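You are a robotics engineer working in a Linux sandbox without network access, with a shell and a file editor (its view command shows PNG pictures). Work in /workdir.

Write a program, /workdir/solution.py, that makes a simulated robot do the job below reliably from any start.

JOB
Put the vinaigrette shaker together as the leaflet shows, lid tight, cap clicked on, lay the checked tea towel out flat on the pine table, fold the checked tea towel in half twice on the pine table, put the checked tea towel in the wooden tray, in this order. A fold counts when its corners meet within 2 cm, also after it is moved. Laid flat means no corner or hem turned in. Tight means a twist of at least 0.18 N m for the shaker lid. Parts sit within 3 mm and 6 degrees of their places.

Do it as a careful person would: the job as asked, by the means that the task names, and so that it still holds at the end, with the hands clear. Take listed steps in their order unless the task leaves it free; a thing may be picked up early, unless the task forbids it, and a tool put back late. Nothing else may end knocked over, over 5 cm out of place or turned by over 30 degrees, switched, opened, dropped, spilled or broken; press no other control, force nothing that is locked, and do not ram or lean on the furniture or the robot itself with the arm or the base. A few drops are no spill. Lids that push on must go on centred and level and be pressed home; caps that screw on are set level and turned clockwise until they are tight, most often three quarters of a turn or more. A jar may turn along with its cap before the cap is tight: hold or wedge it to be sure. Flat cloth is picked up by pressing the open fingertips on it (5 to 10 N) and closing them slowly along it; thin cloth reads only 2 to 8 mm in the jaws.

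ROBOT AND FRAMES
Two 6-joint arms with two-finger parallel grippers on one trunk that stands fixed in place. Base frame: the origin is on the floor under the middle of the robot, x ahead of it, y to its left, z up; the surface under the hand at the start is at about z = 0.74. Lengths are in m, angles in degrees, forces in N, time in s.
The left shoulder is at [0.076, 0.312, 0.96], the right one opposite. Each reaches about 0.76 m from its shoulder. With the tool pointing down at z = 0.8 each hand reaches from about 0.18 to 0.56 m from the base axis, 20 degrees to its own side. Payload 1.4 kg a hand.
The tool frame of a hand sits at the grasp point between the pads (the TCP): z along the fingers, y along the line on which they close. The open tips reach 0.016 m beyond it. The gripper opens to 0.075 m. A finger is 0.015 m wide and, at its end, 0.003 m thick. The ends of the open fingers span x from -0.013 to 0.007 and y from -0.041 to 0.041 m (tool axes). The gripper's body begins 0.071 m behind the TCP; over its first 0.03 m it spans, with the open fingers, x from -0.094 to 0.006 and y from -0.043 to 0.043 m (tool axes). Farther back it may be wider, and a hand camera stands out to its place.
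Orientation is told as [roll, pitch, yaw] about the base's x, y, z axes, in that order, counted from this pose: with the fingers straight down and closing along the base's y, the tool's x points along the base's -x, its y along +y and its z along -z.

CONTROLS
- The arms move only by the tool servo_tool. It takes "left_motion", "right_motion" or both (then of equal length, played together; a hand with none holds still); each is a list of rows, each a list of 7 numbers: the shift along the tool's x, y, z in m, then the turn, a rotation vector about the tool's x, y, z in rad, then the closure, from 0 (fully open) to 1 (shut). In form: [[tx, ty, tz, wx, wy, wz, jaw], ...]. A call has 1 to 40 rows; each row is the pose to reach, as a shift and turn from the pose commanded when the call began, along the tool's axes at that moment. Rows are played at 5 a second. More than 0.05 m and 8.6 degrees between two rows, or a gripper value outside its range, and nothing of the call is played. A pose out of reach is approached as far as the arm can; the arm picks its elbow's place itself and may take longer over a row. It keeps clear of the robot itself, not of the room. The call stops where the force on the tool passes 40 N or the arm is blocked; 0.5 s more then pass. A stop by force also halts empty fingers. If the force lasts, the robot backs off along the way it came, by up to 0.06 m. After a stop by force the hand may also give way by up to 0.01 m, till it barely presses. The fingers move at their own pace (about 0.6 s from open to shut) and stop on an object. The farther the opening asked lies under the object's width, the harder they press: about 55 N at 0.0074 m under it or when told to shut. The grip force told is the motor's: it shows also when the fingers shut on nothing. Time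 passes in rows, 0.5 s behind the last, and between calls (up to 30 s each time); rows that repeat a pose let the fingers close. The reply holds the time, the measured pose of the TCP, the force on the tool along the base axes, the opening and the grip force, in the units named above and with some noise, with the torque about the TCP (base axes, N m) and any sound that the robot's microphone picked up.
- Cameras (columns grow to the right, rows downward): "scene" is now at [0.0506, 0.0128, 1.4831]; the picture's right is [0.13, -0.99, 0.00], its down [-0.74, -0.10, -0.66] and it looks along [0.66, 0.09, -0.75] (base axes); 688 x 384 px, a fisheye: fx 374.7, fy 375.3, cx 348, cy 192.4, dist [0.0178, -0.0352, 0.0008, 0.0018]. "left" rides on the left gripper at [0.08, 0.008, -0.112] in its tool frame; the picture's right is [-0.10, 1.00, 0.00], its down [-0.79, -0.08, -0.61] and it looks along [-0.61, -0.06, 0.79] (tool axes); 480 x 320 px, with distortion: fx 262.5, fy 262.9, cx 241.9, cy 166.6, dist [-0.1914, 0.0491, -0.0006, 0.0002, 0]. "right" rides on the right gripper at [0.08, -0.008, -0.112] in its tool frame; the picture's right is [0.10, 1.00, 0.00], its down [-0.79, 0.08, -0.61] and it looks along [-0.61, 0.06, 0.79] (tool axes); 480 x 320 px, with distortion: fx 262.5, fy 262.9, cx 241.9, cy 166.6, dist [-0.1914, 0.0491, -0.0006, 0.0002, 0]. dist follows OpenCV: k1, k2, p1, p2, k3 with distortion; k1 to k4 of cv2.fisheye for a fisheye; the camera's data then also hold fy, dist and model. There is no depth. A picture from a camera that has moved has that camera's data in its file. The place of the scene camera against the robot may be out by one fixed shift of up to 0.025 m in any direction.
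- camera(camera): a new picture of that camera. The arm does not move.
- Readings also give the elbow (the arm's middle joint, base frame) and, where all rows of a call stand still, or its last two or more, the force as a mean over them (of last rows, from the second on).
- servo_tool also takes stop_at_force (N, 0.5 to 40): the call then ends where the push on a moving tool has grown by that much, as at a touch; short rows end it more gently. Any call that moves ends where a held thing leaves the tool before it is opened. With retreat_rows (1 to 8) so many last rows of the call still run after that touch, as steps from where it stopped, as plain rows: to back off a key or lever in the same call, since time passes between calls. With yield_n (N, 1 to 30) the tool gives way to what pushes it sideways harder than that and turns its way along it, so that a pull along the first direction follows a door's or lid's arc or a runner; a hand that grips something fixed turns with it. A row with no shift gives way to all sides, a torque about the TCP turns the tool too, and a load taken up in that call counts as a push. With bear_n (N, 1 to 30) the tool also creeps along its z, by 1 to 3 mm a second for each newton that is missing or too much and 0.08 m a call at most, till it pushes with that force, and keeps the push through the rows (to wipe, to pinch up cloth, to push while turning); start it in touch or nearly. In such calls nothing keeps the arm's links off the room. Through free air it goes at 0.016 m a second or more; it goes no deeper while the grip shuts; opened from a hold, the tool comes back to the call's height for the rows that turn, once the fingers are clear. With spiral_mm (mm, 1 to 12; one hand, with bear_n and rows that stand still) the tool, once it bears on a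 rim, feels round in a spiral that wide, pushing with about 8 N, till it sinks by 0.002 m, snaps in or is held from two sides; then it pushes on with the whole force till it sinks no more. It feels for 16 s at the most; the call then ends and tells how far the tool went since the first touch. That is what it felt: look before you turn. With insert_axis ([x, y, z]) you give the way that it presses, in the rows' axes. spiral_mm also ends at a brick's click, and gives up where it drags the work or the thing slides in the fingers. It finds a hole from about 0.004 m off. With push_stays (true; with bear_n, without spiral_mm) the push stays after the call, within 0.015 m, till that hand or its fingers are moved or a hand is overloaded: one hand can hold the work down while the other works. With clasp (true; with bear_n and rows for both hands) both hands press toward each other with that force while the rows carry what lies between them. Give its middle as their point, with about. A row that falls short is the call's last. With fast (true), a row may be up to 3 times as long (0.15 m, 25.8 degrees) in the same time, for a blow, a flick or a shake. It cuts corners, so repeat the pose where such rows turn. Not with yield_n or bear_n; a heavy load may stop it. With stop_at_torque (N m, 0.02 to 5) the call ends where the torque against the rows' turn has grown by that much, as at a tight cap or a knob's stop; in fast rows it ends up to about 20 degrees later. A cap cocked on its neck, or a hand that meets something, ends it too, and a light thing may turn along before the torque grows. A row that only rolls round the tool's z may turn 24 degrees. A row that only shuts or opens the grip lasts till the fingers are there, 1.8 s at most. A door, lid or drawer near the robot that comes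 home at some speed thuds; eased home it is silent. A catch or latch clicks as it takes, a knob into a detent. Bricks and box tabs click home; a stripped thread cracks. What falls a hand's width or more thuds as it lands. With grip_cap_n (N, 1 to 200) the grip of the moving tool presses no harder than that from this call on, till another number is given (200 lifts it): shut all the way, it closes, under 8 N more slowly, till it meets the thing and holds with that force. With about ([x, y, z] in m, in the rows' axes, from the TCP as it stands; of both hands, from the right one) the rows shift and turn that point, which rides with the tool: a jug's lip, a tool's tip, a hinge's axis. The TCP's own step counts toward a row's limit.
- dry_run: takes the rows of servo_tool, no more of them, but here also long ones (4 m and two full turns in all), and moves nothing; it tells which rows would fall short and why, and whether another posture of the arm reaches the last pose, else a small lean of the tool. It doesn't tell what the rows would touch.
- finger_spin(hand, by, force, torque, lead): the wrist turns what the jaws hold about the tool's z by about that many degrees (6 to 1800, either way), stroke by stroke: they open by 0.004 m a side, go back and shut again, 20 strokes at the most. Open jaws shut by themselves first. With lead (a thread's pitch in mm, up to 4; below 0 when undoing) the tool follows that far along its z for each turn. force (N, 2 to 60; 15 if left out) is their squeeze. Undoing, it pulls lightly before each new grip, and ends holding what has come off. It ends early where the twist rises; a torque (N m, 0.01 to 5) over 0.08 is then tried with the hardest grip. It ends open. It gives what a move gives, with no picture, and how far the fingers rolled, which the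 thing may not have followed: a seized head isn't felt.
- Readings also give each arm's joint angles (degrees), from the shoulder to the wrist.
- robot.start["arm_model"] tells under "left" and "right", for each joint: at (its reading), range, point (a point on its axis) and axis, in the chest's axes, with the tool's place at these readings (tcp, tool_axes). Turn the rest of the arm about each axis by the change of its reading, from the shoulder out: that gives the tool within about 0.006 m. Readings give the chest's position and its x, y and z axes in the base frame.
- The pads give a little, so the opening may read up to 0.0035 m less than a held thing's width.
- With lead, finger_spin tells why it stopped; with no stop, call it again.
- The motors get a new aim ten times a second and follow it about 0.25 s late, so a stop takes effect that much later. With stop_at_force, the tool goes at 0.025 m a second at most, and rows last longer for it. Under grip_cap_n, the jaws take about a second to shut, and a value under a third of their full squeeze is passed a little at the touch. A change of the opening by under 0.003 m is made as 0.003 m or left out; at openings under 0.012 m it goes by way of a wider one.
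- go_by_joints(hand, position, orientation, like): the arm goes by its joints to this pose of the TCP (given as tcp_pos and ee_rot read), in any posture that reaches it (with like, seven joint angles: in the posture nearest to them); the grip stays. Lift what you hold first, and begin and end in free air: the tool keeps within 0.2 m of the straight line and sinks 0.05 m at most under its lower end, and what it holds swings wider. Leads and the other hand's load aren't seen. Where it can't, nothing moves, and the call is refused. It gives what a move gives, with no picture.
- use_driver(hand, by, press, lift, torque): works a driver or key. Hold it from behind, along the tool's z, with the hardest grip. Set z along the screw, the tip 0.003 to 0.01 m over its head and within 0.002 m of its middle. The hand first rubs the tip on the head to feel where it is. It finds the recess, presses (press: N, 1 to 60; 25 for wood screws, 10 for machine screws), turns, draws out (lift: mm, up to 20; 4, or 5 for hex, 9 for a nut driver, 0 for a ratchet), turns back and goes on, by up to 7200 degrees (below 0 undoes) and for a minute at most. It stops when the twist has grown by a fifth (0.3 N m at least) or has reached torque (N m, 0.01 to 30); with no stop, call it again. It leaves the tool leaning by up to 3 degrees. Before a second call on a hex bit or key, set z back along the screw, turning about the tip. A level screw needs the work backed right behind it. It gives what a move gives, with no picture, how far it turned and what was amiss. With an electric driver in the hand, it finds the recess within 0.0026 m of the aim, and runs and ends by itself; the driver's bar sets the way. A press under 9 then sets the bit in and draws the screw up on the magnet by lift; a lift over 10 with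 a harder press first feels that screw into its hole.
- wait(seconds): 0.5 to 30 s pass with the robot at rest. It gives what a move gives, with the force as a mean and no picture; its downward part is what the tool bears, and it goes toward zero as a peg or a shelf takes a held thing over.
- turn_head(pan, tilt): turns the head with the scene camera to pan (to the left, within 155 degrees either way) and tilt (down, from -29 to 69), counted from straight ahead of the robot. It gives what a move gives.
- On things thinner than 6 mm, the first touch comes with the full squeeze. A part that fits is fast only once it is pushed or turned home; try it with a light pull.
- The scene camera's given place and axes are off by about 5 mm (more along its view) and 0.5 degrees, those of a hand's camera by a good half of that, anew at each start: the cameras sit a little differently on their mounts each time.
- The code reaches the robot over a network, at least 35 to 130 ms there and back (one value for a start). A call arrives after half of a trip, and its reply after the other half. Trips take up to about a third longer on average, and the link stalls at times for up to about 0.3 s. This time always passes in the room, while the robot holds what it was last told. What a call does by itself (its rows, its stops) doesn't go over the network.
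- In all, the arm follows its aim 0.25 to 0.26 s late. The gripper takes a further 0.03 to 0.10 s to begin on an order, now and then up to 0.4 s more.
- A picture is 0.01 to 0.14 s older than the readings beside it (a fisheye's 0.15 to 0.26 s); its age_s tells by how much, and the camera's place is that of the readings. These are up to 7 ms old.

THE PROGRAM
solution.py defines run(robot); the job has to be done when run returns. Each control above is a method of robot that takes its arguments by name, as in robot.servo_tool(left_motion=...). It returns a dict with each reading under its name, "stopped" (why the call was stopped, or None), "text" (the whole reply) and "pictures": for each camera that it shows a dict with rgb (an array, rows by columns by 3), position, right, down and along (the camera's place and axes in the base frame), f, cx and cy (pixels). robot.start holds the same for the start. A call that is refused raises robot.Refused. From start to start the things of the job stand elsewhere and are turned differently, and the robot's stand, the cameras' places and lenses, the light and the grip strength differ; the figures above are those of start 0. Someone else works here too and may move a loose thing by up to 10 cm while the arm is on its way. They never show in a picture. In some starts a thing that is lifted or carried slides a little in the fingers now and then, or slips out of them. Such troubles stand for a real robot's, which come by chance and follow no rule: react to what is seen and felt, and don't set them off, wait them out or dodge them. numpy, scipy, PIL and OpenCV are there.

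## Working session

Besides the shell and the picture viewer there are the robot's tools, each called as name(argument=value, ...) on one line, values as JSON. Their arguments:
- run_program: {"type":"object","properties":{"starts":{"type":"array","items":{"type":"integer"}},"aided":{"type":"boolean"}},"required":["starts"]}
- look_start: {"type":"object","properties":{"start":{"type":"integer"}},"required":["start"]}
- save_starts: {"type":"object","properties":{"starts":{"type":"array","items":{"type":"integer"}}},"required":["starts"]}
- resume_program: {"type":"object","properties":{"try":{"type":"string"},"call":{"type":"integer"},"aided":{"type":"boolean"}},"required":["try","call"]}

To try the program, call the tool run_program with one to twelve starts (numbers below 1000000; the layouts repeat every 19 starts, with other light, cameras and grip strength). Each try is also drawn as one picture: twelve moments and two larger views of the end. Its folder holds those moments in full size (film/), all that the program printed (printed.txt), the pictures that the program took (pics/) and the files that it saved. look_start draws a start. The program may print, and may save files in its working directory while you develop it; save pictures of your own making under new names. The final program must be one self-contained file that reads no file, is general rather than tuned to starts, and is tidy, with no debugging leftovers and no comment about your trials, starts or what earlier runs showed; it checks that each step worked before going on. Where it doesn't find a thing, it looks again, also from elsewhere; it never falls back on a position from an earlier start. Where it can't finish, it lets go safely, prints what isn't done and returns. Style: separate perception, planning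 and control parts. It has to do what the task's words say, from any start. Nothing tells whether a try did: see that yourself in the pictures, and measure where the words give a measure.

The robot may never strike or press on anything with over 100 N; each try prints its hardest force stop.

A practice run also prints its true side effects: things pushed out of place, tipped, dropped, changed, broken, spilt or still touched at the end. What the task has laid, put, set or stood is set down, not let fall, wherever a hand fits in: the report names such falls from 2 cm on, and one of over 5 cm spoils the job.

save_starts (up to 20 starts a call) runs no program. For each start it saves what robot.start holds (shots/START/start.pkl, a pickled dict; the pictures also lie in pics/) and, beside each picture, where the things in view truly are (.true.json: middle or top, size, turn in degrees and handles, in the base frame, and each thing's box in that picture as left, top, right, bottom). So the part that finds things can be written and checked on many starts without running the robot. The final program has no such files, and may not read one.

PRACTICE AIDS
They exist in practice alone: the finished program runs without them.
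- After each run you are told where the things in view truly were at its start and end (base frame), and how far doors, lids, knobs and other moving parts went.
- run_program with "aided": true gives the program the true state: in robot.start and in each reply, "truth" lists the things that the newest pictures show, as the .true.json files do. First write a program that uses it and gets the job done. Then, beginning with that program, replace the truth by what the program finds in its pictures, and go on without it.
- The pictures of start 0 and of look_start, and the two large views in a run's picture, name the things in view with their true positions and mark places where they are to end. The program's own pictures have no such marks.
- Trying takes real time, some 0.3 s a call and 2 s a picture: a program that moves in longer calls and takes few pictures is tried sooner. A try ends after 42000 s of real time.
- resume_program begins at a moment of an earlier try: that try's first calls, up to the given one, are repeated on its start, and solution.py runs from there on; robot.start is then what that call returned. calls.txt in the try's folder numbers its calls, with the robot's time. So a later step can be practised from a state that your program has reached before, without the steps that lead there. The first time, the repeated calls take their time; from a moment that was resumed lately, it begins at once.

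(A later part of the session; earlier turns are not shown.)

View /workdir/view/a.png

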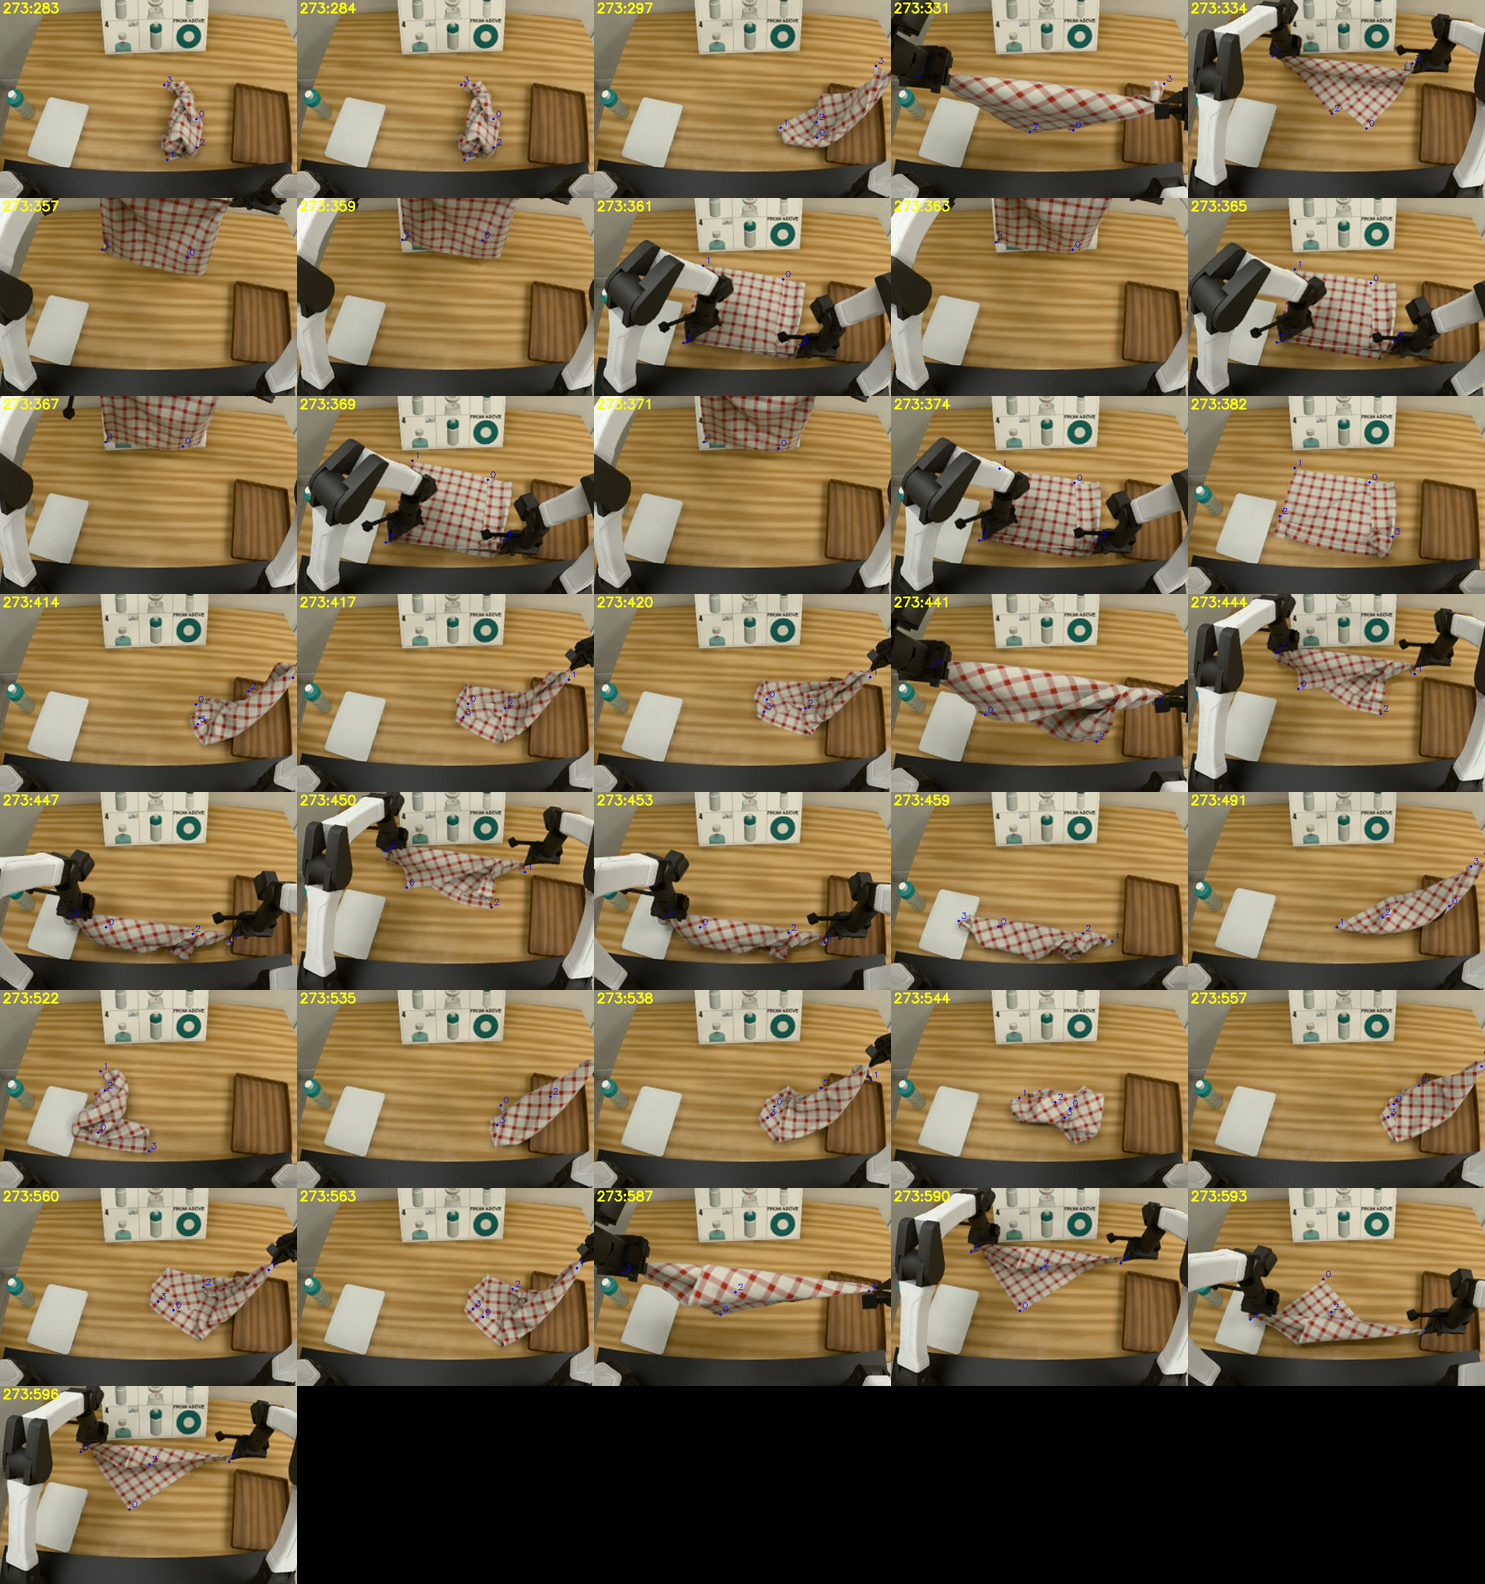

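```bash
cd /workdir/dev; grep -E "flat\?|landed|pass |TROUBLE" ../runs/144_start285/trace.txt | cut -c1-170;  grep -E "flat\?|lay1|checked" ../runs/144_start279/trace.txt | cut -c1-170 | head; timeout 100 python3 w5.py 4 0.65 144_285:375 144_285:430 144_285:500 144_285:701 144_285:741 144_279:416 144_279:454 144_279:552
```

```text
[339] landed [[557, -333, 1], [572, 163, 13], [245, 158, 34], [250, -291, 2]] tuck 1 -1 0.02 0.05 0 -25 5 0.045
[347] flat? 108 [359, 497] [344, 488] 40 [0, 1, 1, 1] -2 220 sides [495, 344, 449, 316] diag [598, 552] open 0.94 top 0.763
[357] flat? 111 [359, 498] [347, 493] 33 [1, 1, 1, 1] -1 225 sides [493, 351, 449, 333] diag [605, 557] open 0.96 top 0.759
[381] flat? 111 [360, 499] [352, 496] 29 [1, 1, 1, 1] -1 225 sides [497, 351, 451, 337] diag [608, 562] open 0.97 top 0.758
[404] flat? 111 [360, 500] [353, 493] 29 [1, 1, 1, 1] 1 222 sides [492, 351, 454, 336] diag [605, 562] open 0.97 top 0.758
[418] pass 1 astride 45
[427] landed [[565, -321, 17], [566, 163, 24], [229, 178, 4], [247, -284, 1]] tuck 15 1 0 0 30 0 3 0.045
[436] flat? 113 [359, 499] [347, 496] 32 [0, 1, 0, 1] 0 219 sides [488, 349, 459, 329] diag [603, 561] open 0.98 top 0.76
[446] flat? 114 [359, 499] [353, 496] 32 [0, 1, 0, 1] 0 220 sides [490, 355, 460, 330] diag [606, 564] open 0.99 top 0.76
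[470] flat? 115 [359, 501] [348, 498] 32 [0, 1, 1, 1] 0 222 sides [493, 351, 464, 332] diag [609, 566] open 0.99 top 0.753
[495] flat? 113 [359, 500] [349, 492] 32 [0, 1, 1, 1] 1 220 sides [489, 350, 463, 331] diag [604, 565] open 0.97 top 0.753
[505] flat? 113 [358, 501] [351, 495] 32 [0, 1, 1, 1] 0 226 sides [496, 354, 461, 332] diag [608, 568] open 0.99 top 0.752
[517] pass 1 astride 45
[519] TROUBLE 1101 the left hand has no hold on the towel ['lay_out', 'stretch', 'abreast']
[610] landed [[264, -304, 1], [248, 153, 38], [545, 168, 9], [445, -290, 5]] tuck 67 -1 0.02 0.05 0 -25 5 0.045
[614] landed [[269, -299, 1], [247, 150, 37], [518, 163, 9], [411, -291, 5]] tuck 64 -1 0 0.05 0 25 3 0.045
[618] landed [[258, -294, 1], [238, 151, 35], [563, 163, 6], [492, -320, 8]] tuck 33 -1 0.025 0 30 -25 5 0.045
[623] landed [[262, -295, 2], [240, 152, 37], [504, 163, 6], [431, -312, 6]] tuck 57 -1 0 0.05 -35 -25 3 0.012
[632] flat? 65 [262, 485] [252, 471] 20 [0, 1, 1, 0] -3 237 sides [468, 291, 481, 162] diag [524, 520] open 0.68 top 0.769
[648] pass 1 astride 45
[658] landed [[225, -324, 6], [217, 167, 2], [568, 165, 19], [544, -292, 29]] tuck 8 1 0 0 30 0 3 0.045
[667] flat? 116 [358, 499] [346, 494] 13 [1, 1, 0, 1] 1 218 sides [490, 349, 482, 335] diag [604, 585] open 0.97 top 0.759
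[677] flat? 116 [359, 499] [352, 491] 14 [1, 1, 0, 1] 1 226 sides [487, 353, 483, 339] diag [605, 587] open 0.98 top 0.76
[701] flat? 117 [359, 501] [351, 495] 11 [1, 1, 1, 1] 1 226 sides [491, 354, 486, 343] diag [604, 596] open 0.98 top 0.76
[762] landed [0, -1, 1] [-3.94  0.33  2.95]
[804] TROUBLE 1739 the towel's far end does not lie down flat ['double_over', 'lay_lower_half']
[338] flat? 104 [330, 500] [318, 479] 23 [1, 1, 1, 0] 6 229 sides [476, 282, 494, 353] diag [588, 568] open 0.9 top 0.762
[384] flat? 115 [357, 501] [345, 484] 7 [1, 1, 0, 1] 2 224 sides [487, 351, 490, 347] diag [602, 599] open 0.98 top 0.75
[394] flat? 116 [358, 500] [348, 486] 8 [1, 1, 0, 1] 1 227 sides [488, 353, 490, 350] diag [603, 601] open 0.98 top 0.751
[416] flat? 116 [358, 499] [350, 487] 6 [1, 1, 0, 1] 1 232 sides [491, 355, 493, 356] diag [605, 610] open 1 top 0.748
[446] lay1 near [13 16] far [5 5] z [3 1 2 22]
[454] checked 928 [[361 360] [249 251]] 12 -2 near [11 17] far [5 5] z [2 1 2 21]
[552] checked 1149 [[183 178] [251 258]] 8 -3 [[-29 -2] [-22 -7] [-14 8]] z [1 1 7 11] max 29
```

View /workdir/view/a.png

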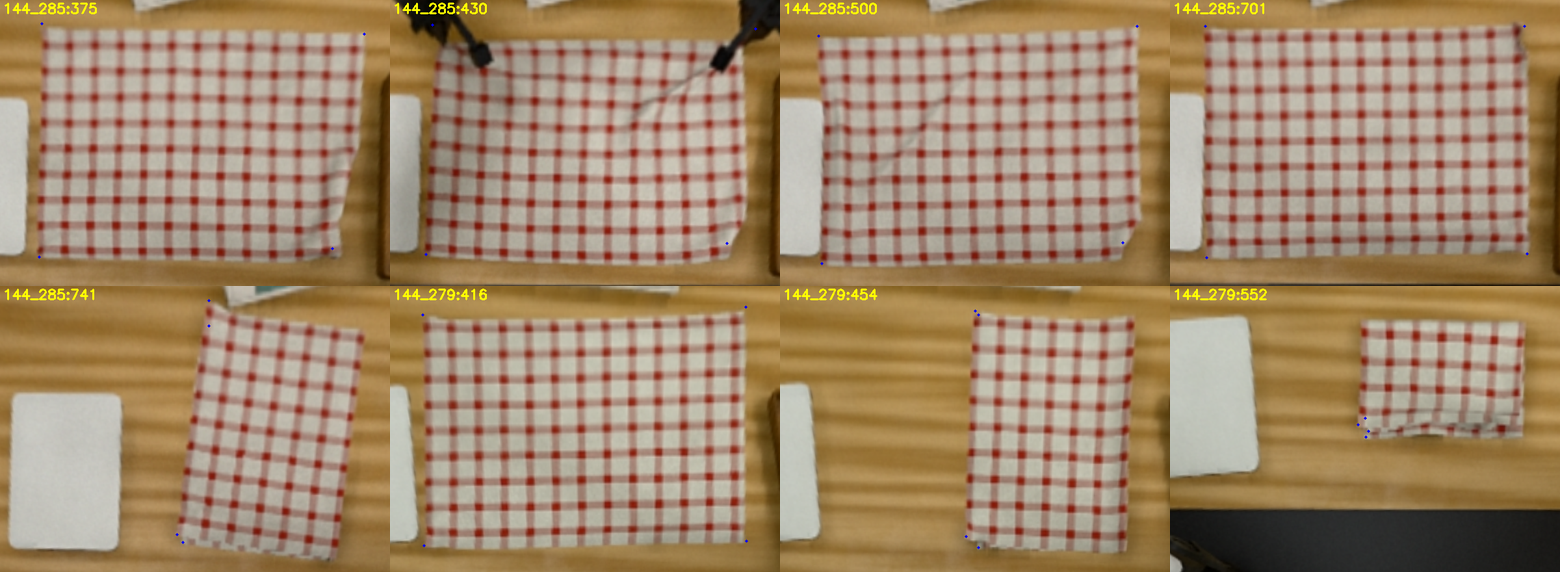

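```bash
cd /workdir/dev; cat > w7.py <<'E'
from env import *
ims=[]
for a in sys.argv[3:]:
    r,ns=a.split(':'); L=load_log(r.replace('_','_start'))
    for n in map(int,ns.split(',')):
        v=[v for v in L['views'] if v.call<=n][-1]
        k=[k for k in L['states'] if k[:4] in('held','Seco','Stow') and L['states'][k][0]<n][-1]; lay=unplain(pickle.loads(L['states'][k][1]))[2][0]
        cs=np.array(v.truth['checked tea towel']['own_corners']); g=patch(at_height(cs.mean(0),TABLE)); c=Cloth(v,lay,g)
        im=np.dstack([v.from_above(v.rgb[...,k].astype(np.float32),g,TABLE) for k in range(3)]); im=np.ascontiguousarray(np.clip(im*220/np.percentile(im,99),0,255).astype(np.uint8))
        cv2.polylines(im,[g.cells(c.contour)[:,::-1].astype(np.int32)],True,(0,255,0),1)
        for p in cs:
            q=p+(v.pose.p-p)*(TABLE-p[2])/(v.pose.p[2]-p[2]); i,j=g.cells(q[None])[0]; cv2.circle(im,(int(j),int(i)),1,(0,0,255),-1)
        im=cv2.resize(np.ascontiguousarray(im[::-1,::-1]),(320,320)); cv2.putText(im,f'{r}:{n}',(4,20),0,0.6,(255,255,0),2); ims.append(np.hstack([im,cv2.resize(v.rgb,(480,320))]))
show(ims,int(sys.argv[1]),float(sys.argv[2]))
E
timeout 100 python3 w7.py 2 0.95 144_279:510,512,521,528,539,555 144_269:494 144_277:528
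```

```text
(no output)
```

View /workdir/view/a.png

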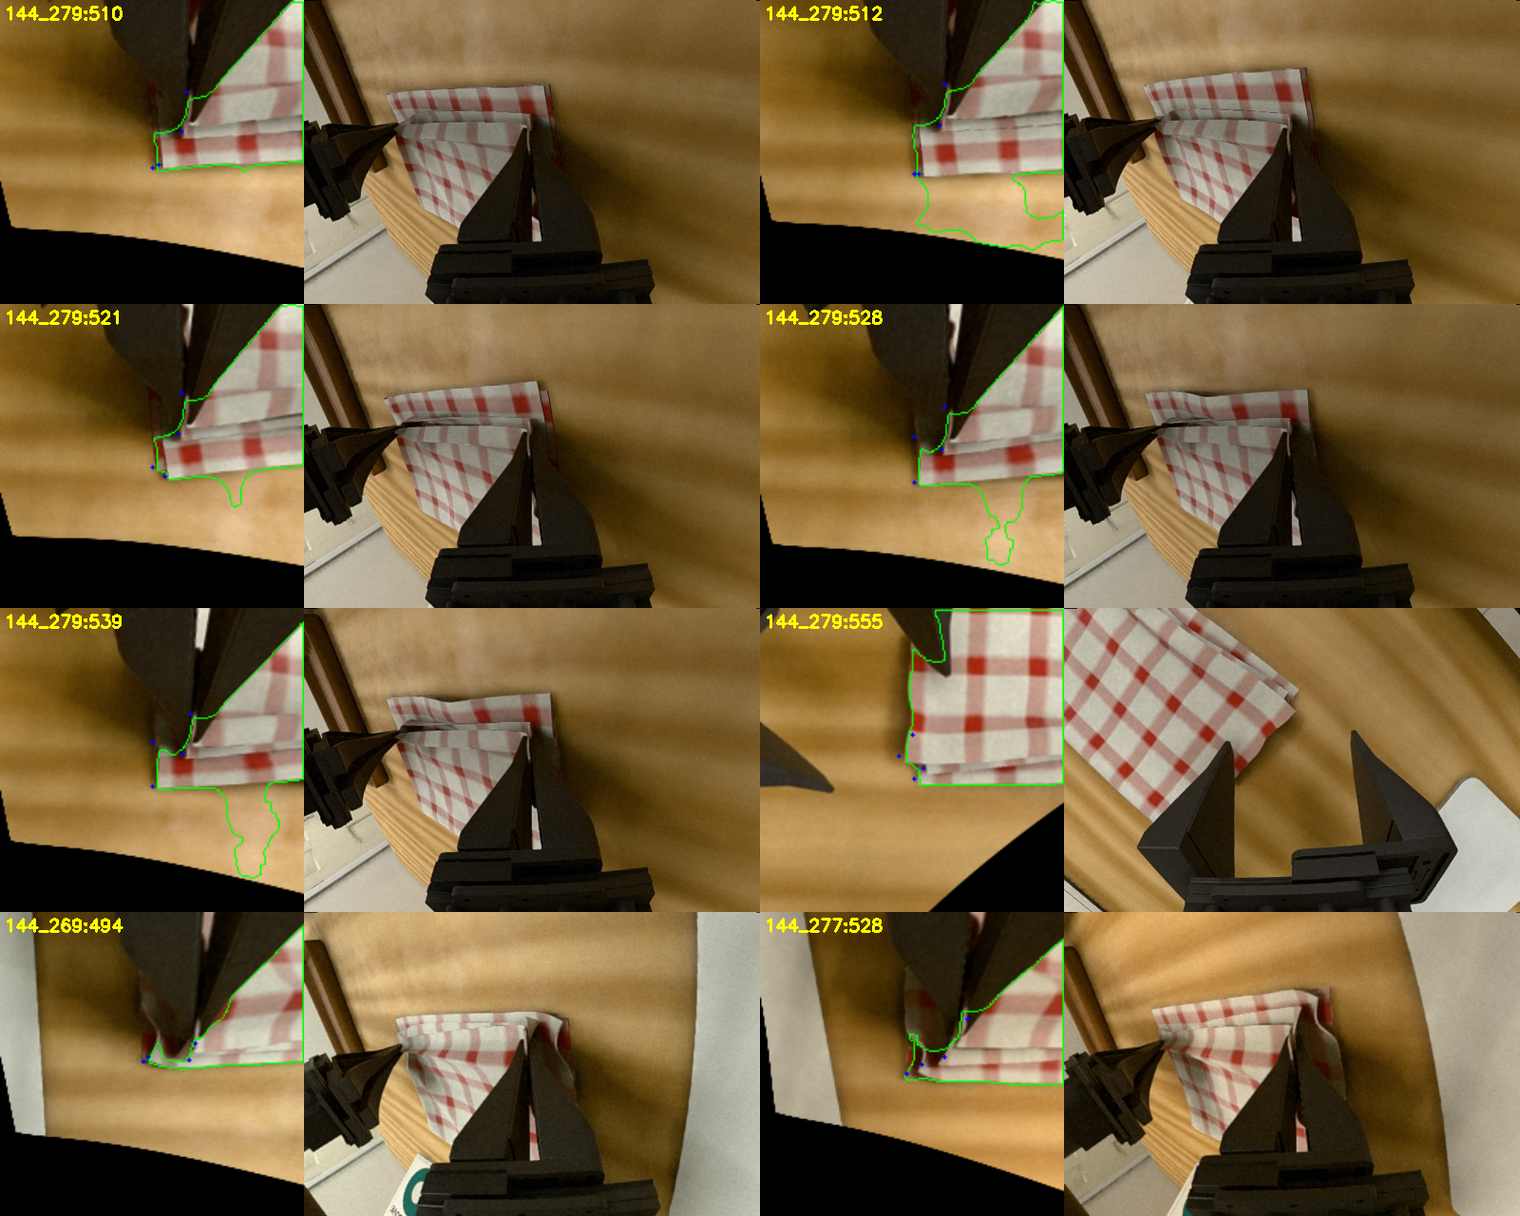

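```bash
cd /workdir/dev; grep -n "^class Colours" -A48 src/20_view.py; cat > w8.py <<'E'
from env import *
ims=[]
for a in sys.argv[1:]:
    r,ns=a.split(':'); L=load_log(r.replace('_','_start'))
    for n in map(int,ns.split(',')):
        v=[v for v in L['views'] if v.call<=n][-1]
        cs=np.array(v.truth['checked tea towel']['own_corners']); g=patch(at_height(cs.mean(0),TABLE)); K=Colours(v)
        cloth,red,light=(v.from_above(c,g,TABLE+.002) for c in (K.cloth,K.red,K.brightness))
        row=[cv2.applyColorMap(np.clip((x-lo)/(hi-lo)*255,0,255).astype(np.uint8),cv2.COLORMAP_TURBO)[::-1,::-1,::-1] for x,lo,hi in ((cloth,0,1.5),(red,-0.1,0.4),(light,0,1.5))]
        ims.append(np.hstack(row)); ch=(light>.2)&(cloth>.55)&(red>.075); print(a,n,np.percentile(cloth[ch],(10,30,50,70,90)).round(2))
show(ims,2,1.3)
E
timeout 100 python3 w8.py 144_279:510,512,521,539 144_269:494 144_277:528
```

```text
113:class Colours:
114-    """Colour cues of a view, taken against the pine so that light and colour cast drop out."""
115-
116-    def __init__(self, view):
117-        self.image = view.smooth()
118-        logs = np.log(self.image + 3)
119-        blue, green = logs[..., 2] - logs[..., 0], logs[..., 1] - logs[..., 0]
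120-        top = self.image.max(2)
121-        pine = (blue < -0.55) & (green > 0.55 * blue) & (green < -0.05) & (top > 40)
122-        pine &= top > 0.75 * np.median(top[pine]) if pine.any() else pine
123-        if pine.sum() < 200:
124-            self.pine, pine_blue, pine_green = np.percentile(top, 70), -0.95, -0.33
125-        else:
126-            self.pine, pine_blue, pine_green = (np.median(cue[pine]) for cue in (top, blue, green))
127-        self.brightness = top / self.pine
128-        self.blue, self.green = blue - pine_blue, green - pine_green
129-        self.dark = self.brightness < 0.3
130-        self.pale = np.clip(self.blue / 0.8, 0, 1)
131-        self.dim = (math.log(self.pine) + pine_green - logs[..., 1]) / 0.5
132-        self.red = 0.33 * self.blue - self.green
133-        self.cloth = (self.blue - self.green) / 0.42
134-
135-
136-def steepest_fall(image, pixels, normals, reach):
137-    """Where along each normal an image falls most steeply: the offsets and the falls."""
138-    offsets = np.arange(-reach - 2, reach + 2.01, 0.5)
139-    profiles = sample(image, pixels[:, None] + normals[:, None] * offsets[:, None])
140-    falls = profiles[:, :-6] - profiles[:, 6:]
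141-    middles = offsets[3:-3]
142-    best = np.argmax(falls * (1 - 0.3 * (middles / (reach + 1)) ** 2), axis=1)
143-    near = np.clip(best[:, None] + np.arange(-1, 7), 0, len(offsets) - 2)
144-    weights = np.take_along_axis(np.maximum(-np.diff(profiles), 0), near, 1) ** 2 + 1e-12
145-    return (weights * (offsets[near] + 0.25)).sum(1) / weights.sum(1), falls[np.arange(len(best)), best]
146-
147-
148-def robust_fit(misses, priors, x, spread, scale, weight=1.0):
149-    """One linearised least-squares step in which misses well over `scale` count for little."""
150-    def linearised(function):
151-        value = function(x)
152-        return value, np.array([(function(x + step) - value) / 0.01 for step in np.diag(0.01 * spread)]).T
153-
154-    (miss, slope), (prior, prior_slope) = linearised(misses), linearised(priors)
155-    step = np.zeros(len(x))
156-    for _ in range(12):
157-        weights = (weight / scale) ** 2 / (1 + ((miss + slope @ step) / scale) ** 2)
158-        step = -np.linalg.solve(slope.T * weights @ slope + prior_slope.T @ prior_slope,
159-                                slope.T * weights @ miss + prior_slope.T @ prior)
160-    return x + step * spread
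161-
144_279:510,512,521,539 510 [0.9  1.19 1.22 1.24 1.27]
144_279:510,512,521,539 512 [0.79 1.11 1.34 1.39 1.42]
144_279:510,512,521,539 521 [0.95 1.11 1.15 1.17 1.2 ]
144_279:510,512,521,539 539 [0.87 1.2  1.23 1.26 1.29]
144_269:494 494 [0.7  0.76 0.78 0.8  0.82]
144_277:528 528 [0.85 1.02 1.05 1.07 1.1 ]
```

View /workdir/view/a.png

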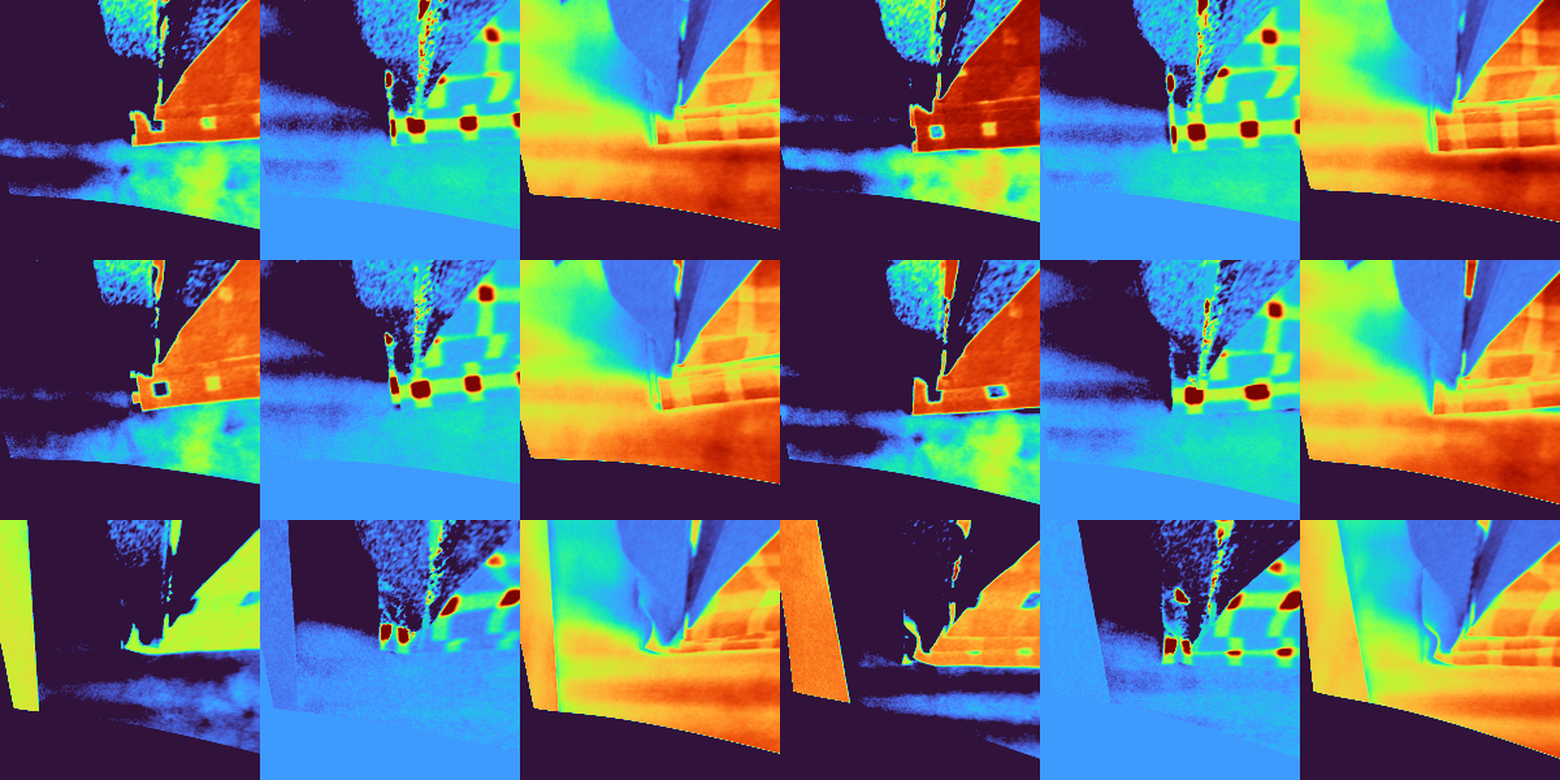

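```bash
cd /workdir/dev; cat > e9.py <<'E'
from ed import *
sub('23_layout.py','''    if checks.any():
        checks &= (cloth > 0.55 * np.median(cloth[checks])) & (light > 0.4 * np.median(light[checks]))
''','''    if checks.any():
        lit &= ~sheen(cloth / np.percentile(cloth[checks], 80), light, grid)
        checks &= lit & (cloth > 0.55 * np.median(cloth[checks])) & (light > 0.4 * np.median(light[checks]))
''')
sub('23_layout.py','''def towel_mask(''','''def sheen(paleness, light, grid):
    """The cells in which the pine mirrors a lamp: wide, bright patches that are pale, but less so than the towel at 1."""
    width = math.ceil(0.004 / grid.cell)
    return grown(grown((paleness > 0.3) & (paleness < 0.82) & (light > 1), -width), width)


def towel_mask(''')
E
python3 e9.py; grep -n "^CLOTH\b\|^WORKTOP\|^CLOTH =" src/*.py; cat > a16.py <<'E'
from env import *
import glob,time
real=sol_dev.sheen; out=[]; t0=time.time(); N=0
for d in sys.argv[1:]:
    L=load_log(d); ks=sorted((L['states'][k][0],k) for k in L['states'] if k.startswith('laid')); lay=unplain(pickle.loads(L['states'][ks[0][1]][1]))[2][0]
    for v in L['views']:
        if v.call<ks[0][0] or (v.fisheye and v.call%2): continue
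        if v.fisheye: g=CLOTH
        else:
            w=v.pose.R[:,2]; p=v.pose.p+w*(TABLE-v.pose.p[2])/min(w[2],-0.3); g=patch(p)
        hit=[]
        def spy_(*a): m=real(*a); hit.append(m); return m
        sol_dev.sheen=spy_; b=lay.towel(v,g); N+=1
        if not hit or not hit[0].any(): continue
        sol_dev.sheen=lambda p,l,g:np.zeros(p.shape,bool); a=lay.towel(v,g)
        area=(a^b).sum()*g.cell**2*1e6
        if area>20:
            im=np.dstack([v.from_above(v.rgb[...,k].astype(np.float32),g,TABLE) for k in range(3)]); im=np.ascontiguousarray(np.clip(im*220/np.percentile(im,99),0,255).astype(np.uint8))
            for m,c in ((a,(0,0,255)),(b,(0,255,0))): cv2.drawContours(im,cv2.findContours(m.astype(np.uint8),0,1)[0],-1,c,1)
            im=cv2.resize(np.ascontiguousarray(im[::-1,::-1]),(300,300)); cv2.putText(im,f'{d[-3:]}:{v.call} {area:.0f}',(4,20),0,0.6,(255,255,0),2); out.append((area,im))
print(N,len(out),time.time()-t0,sorted(round(a) for a,_ in out))
show([im for a,im in sorted(out,key=lambda o:-o[0])[:20]],5,1.0)
E
python3 build.py z6.py; timeout 400 python3 a16.py $(cd ../runs; ls -d 144_*)
```

```text
src/20_view.py:96:WORKTOP = Grid((0.16, 0.80), (-0.76, 0.66), 0.004)
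src/26_cloth.py:3:CLOTH = Grid((0.15, 0.72), (-0.76, 0.5), 0.002)
710 167 79.84344553947449 [22, 23, 24, 24, 24, 24, 24, 26, 27, 28, 28, 28, 28, 28, 30, 32, 32, 32, 33, 34, 36, 36, 36, 38, 40, 40, 40, 44, 44, 44, 44, 44, 46, 48, 48, 48, 50, 52, 52, 53, 56, 56, 58, 60, 60, 64, 68, 68, 68, 72, 74, 75, 76, 76, 76, 78, 80, 81, 84, 84, 84, 84, 96, 100, 103, 104, 104, 108, 112, 116, 116, 124, 124, 124, 124, 128, 128, 132, 132, 136, 140, 140, 140, 144, 147, 148, 148, 160, 160, 168, 176, 176, 193, 196, 196, 204, 220, 224, 224, 228, 236, 244, 244, 264, 265, 292, 296, 300, 300, 304, 315, 320, 324, 332, 335, 336, 356, 360, 372, 408, 408, 412, 420, 428, 440, 444, 444, 456, 460, 460, 460, 476, 480, 480, 480, 492, 496, 524, 528, 532, 564, 572, 612, 616, 644, 648, 700, 732, 732, 736, 756, 772, 864, 898, 948, 964, 1000, 1025, 1056, 1100, 1114, 1244, 1320, 1640, 2304, 2478, 2672]
```

View /workdir/view/a.png

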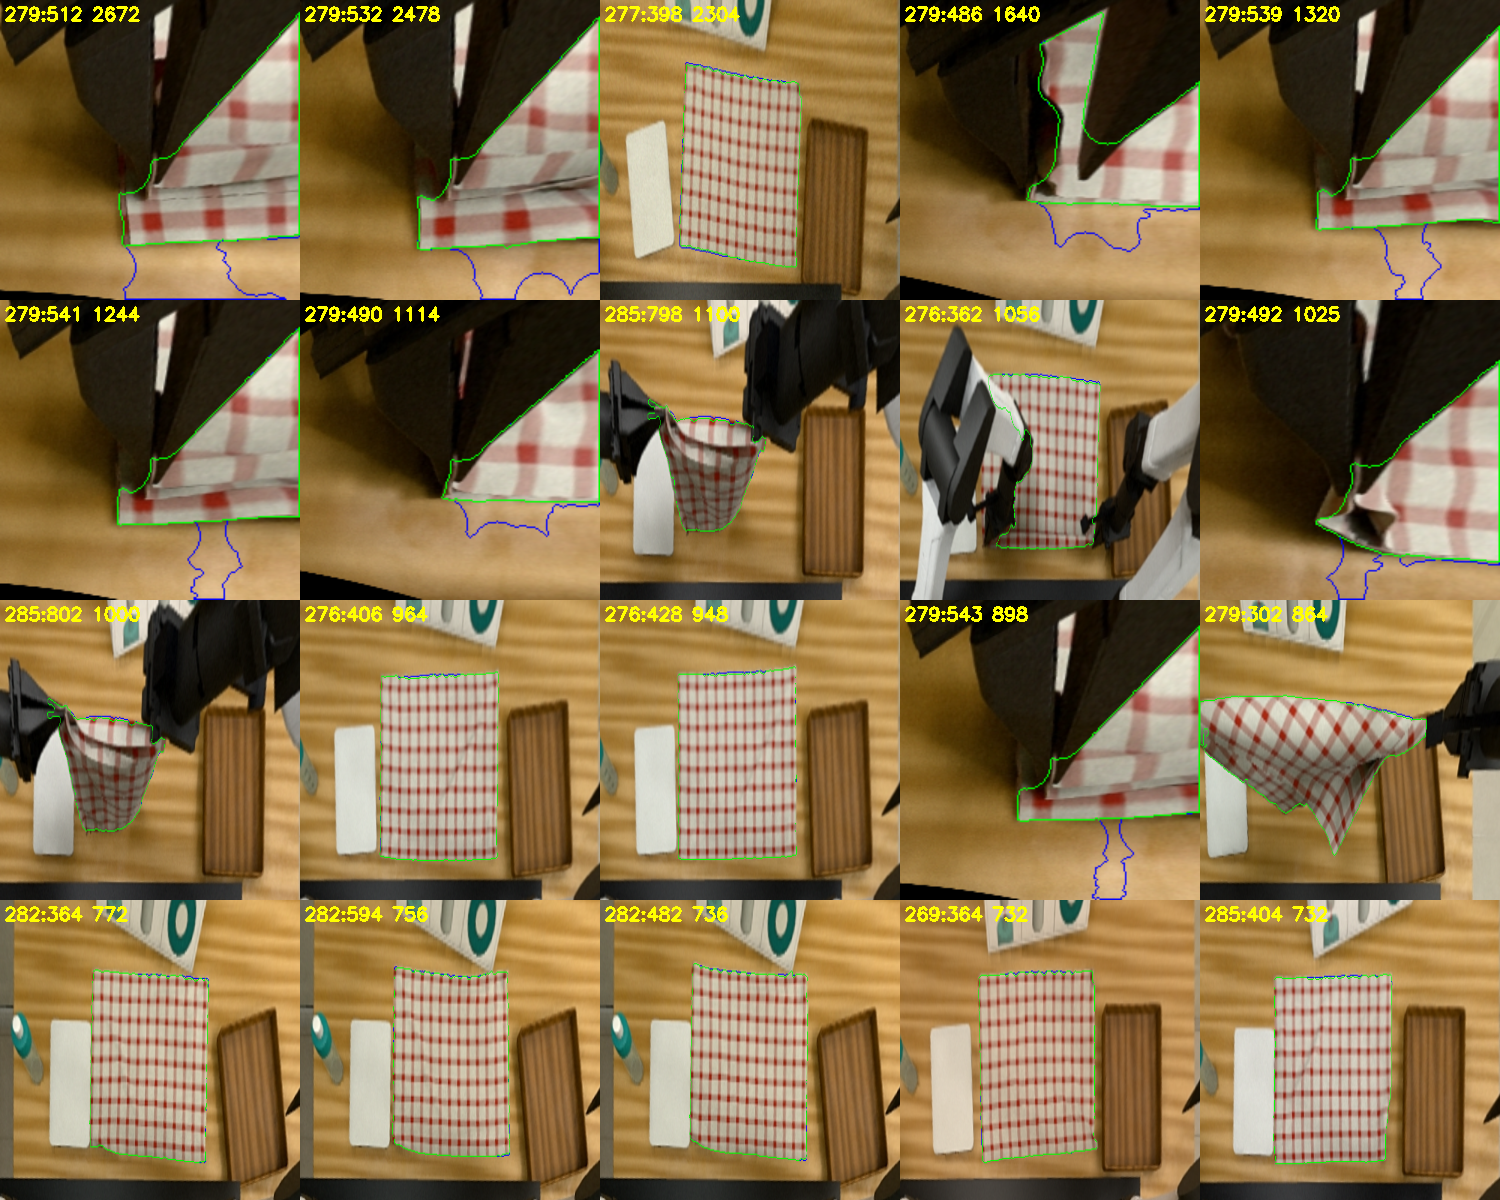

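```bash
cd /workdir/dev; cat > e9.py <<'E'
from ed import *
sub('23_layout.py','''sheen(cloth / np.percentile(cloth[checks], 80), light, grid)''','''sheen(cloth / np.percentile(cloth[checks], 80), light, reach if view.fisheye else reach // 4)''')
sub('23_layout.py','''def sheen(paleness, light, grid):
    """The cells in which the pine mirrors a lamp: wide, bright patches that are pale, but less so than the towel at 1."""
    width = math.ceil(0.004 / grid.cell)
    return grown(grown((paleness > 0.3) & (paleness < 0.82) & (light > 1), -width), width)
''','''def sheen(paleness, light, blur):
    """Where the pine mirrors a lamp: bright patches, wider than an edge's blur, that are pale but less so than the towel at 1."""
    return grown(grown((paleness > 0.3) & (paleness < 0.82) & (light > 1), -blur), blur)
''')
E
python3 e9.py; python3 build.py z6.py; timeout 400 python3 a16.py $(cd ../runs; ls -d 144_* 141_* | grep -v 279)
```

```text
1444 73 152.30314445495605 [22, 22, 23, 23, 24, 24, 24, 26, 26, 27, 28, 28, 28, 28, 28, 29, 29, 29, 29, 30, 31, 32, 32, 33, 33, 33, 33, 34, 34, 35, 36, 38, 38, 39, 39, 40, 40, 42, 44, 46, 46, 48, 49, 50, 53, 55, 58, 60, 68, 68, 74, 75, 75, 76, 76, 78, 81, 84, 88, 92, 92, 92, 103, 108, 182, 209, 236, 244, 265, 807, 1175, 1941, 4014]
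```

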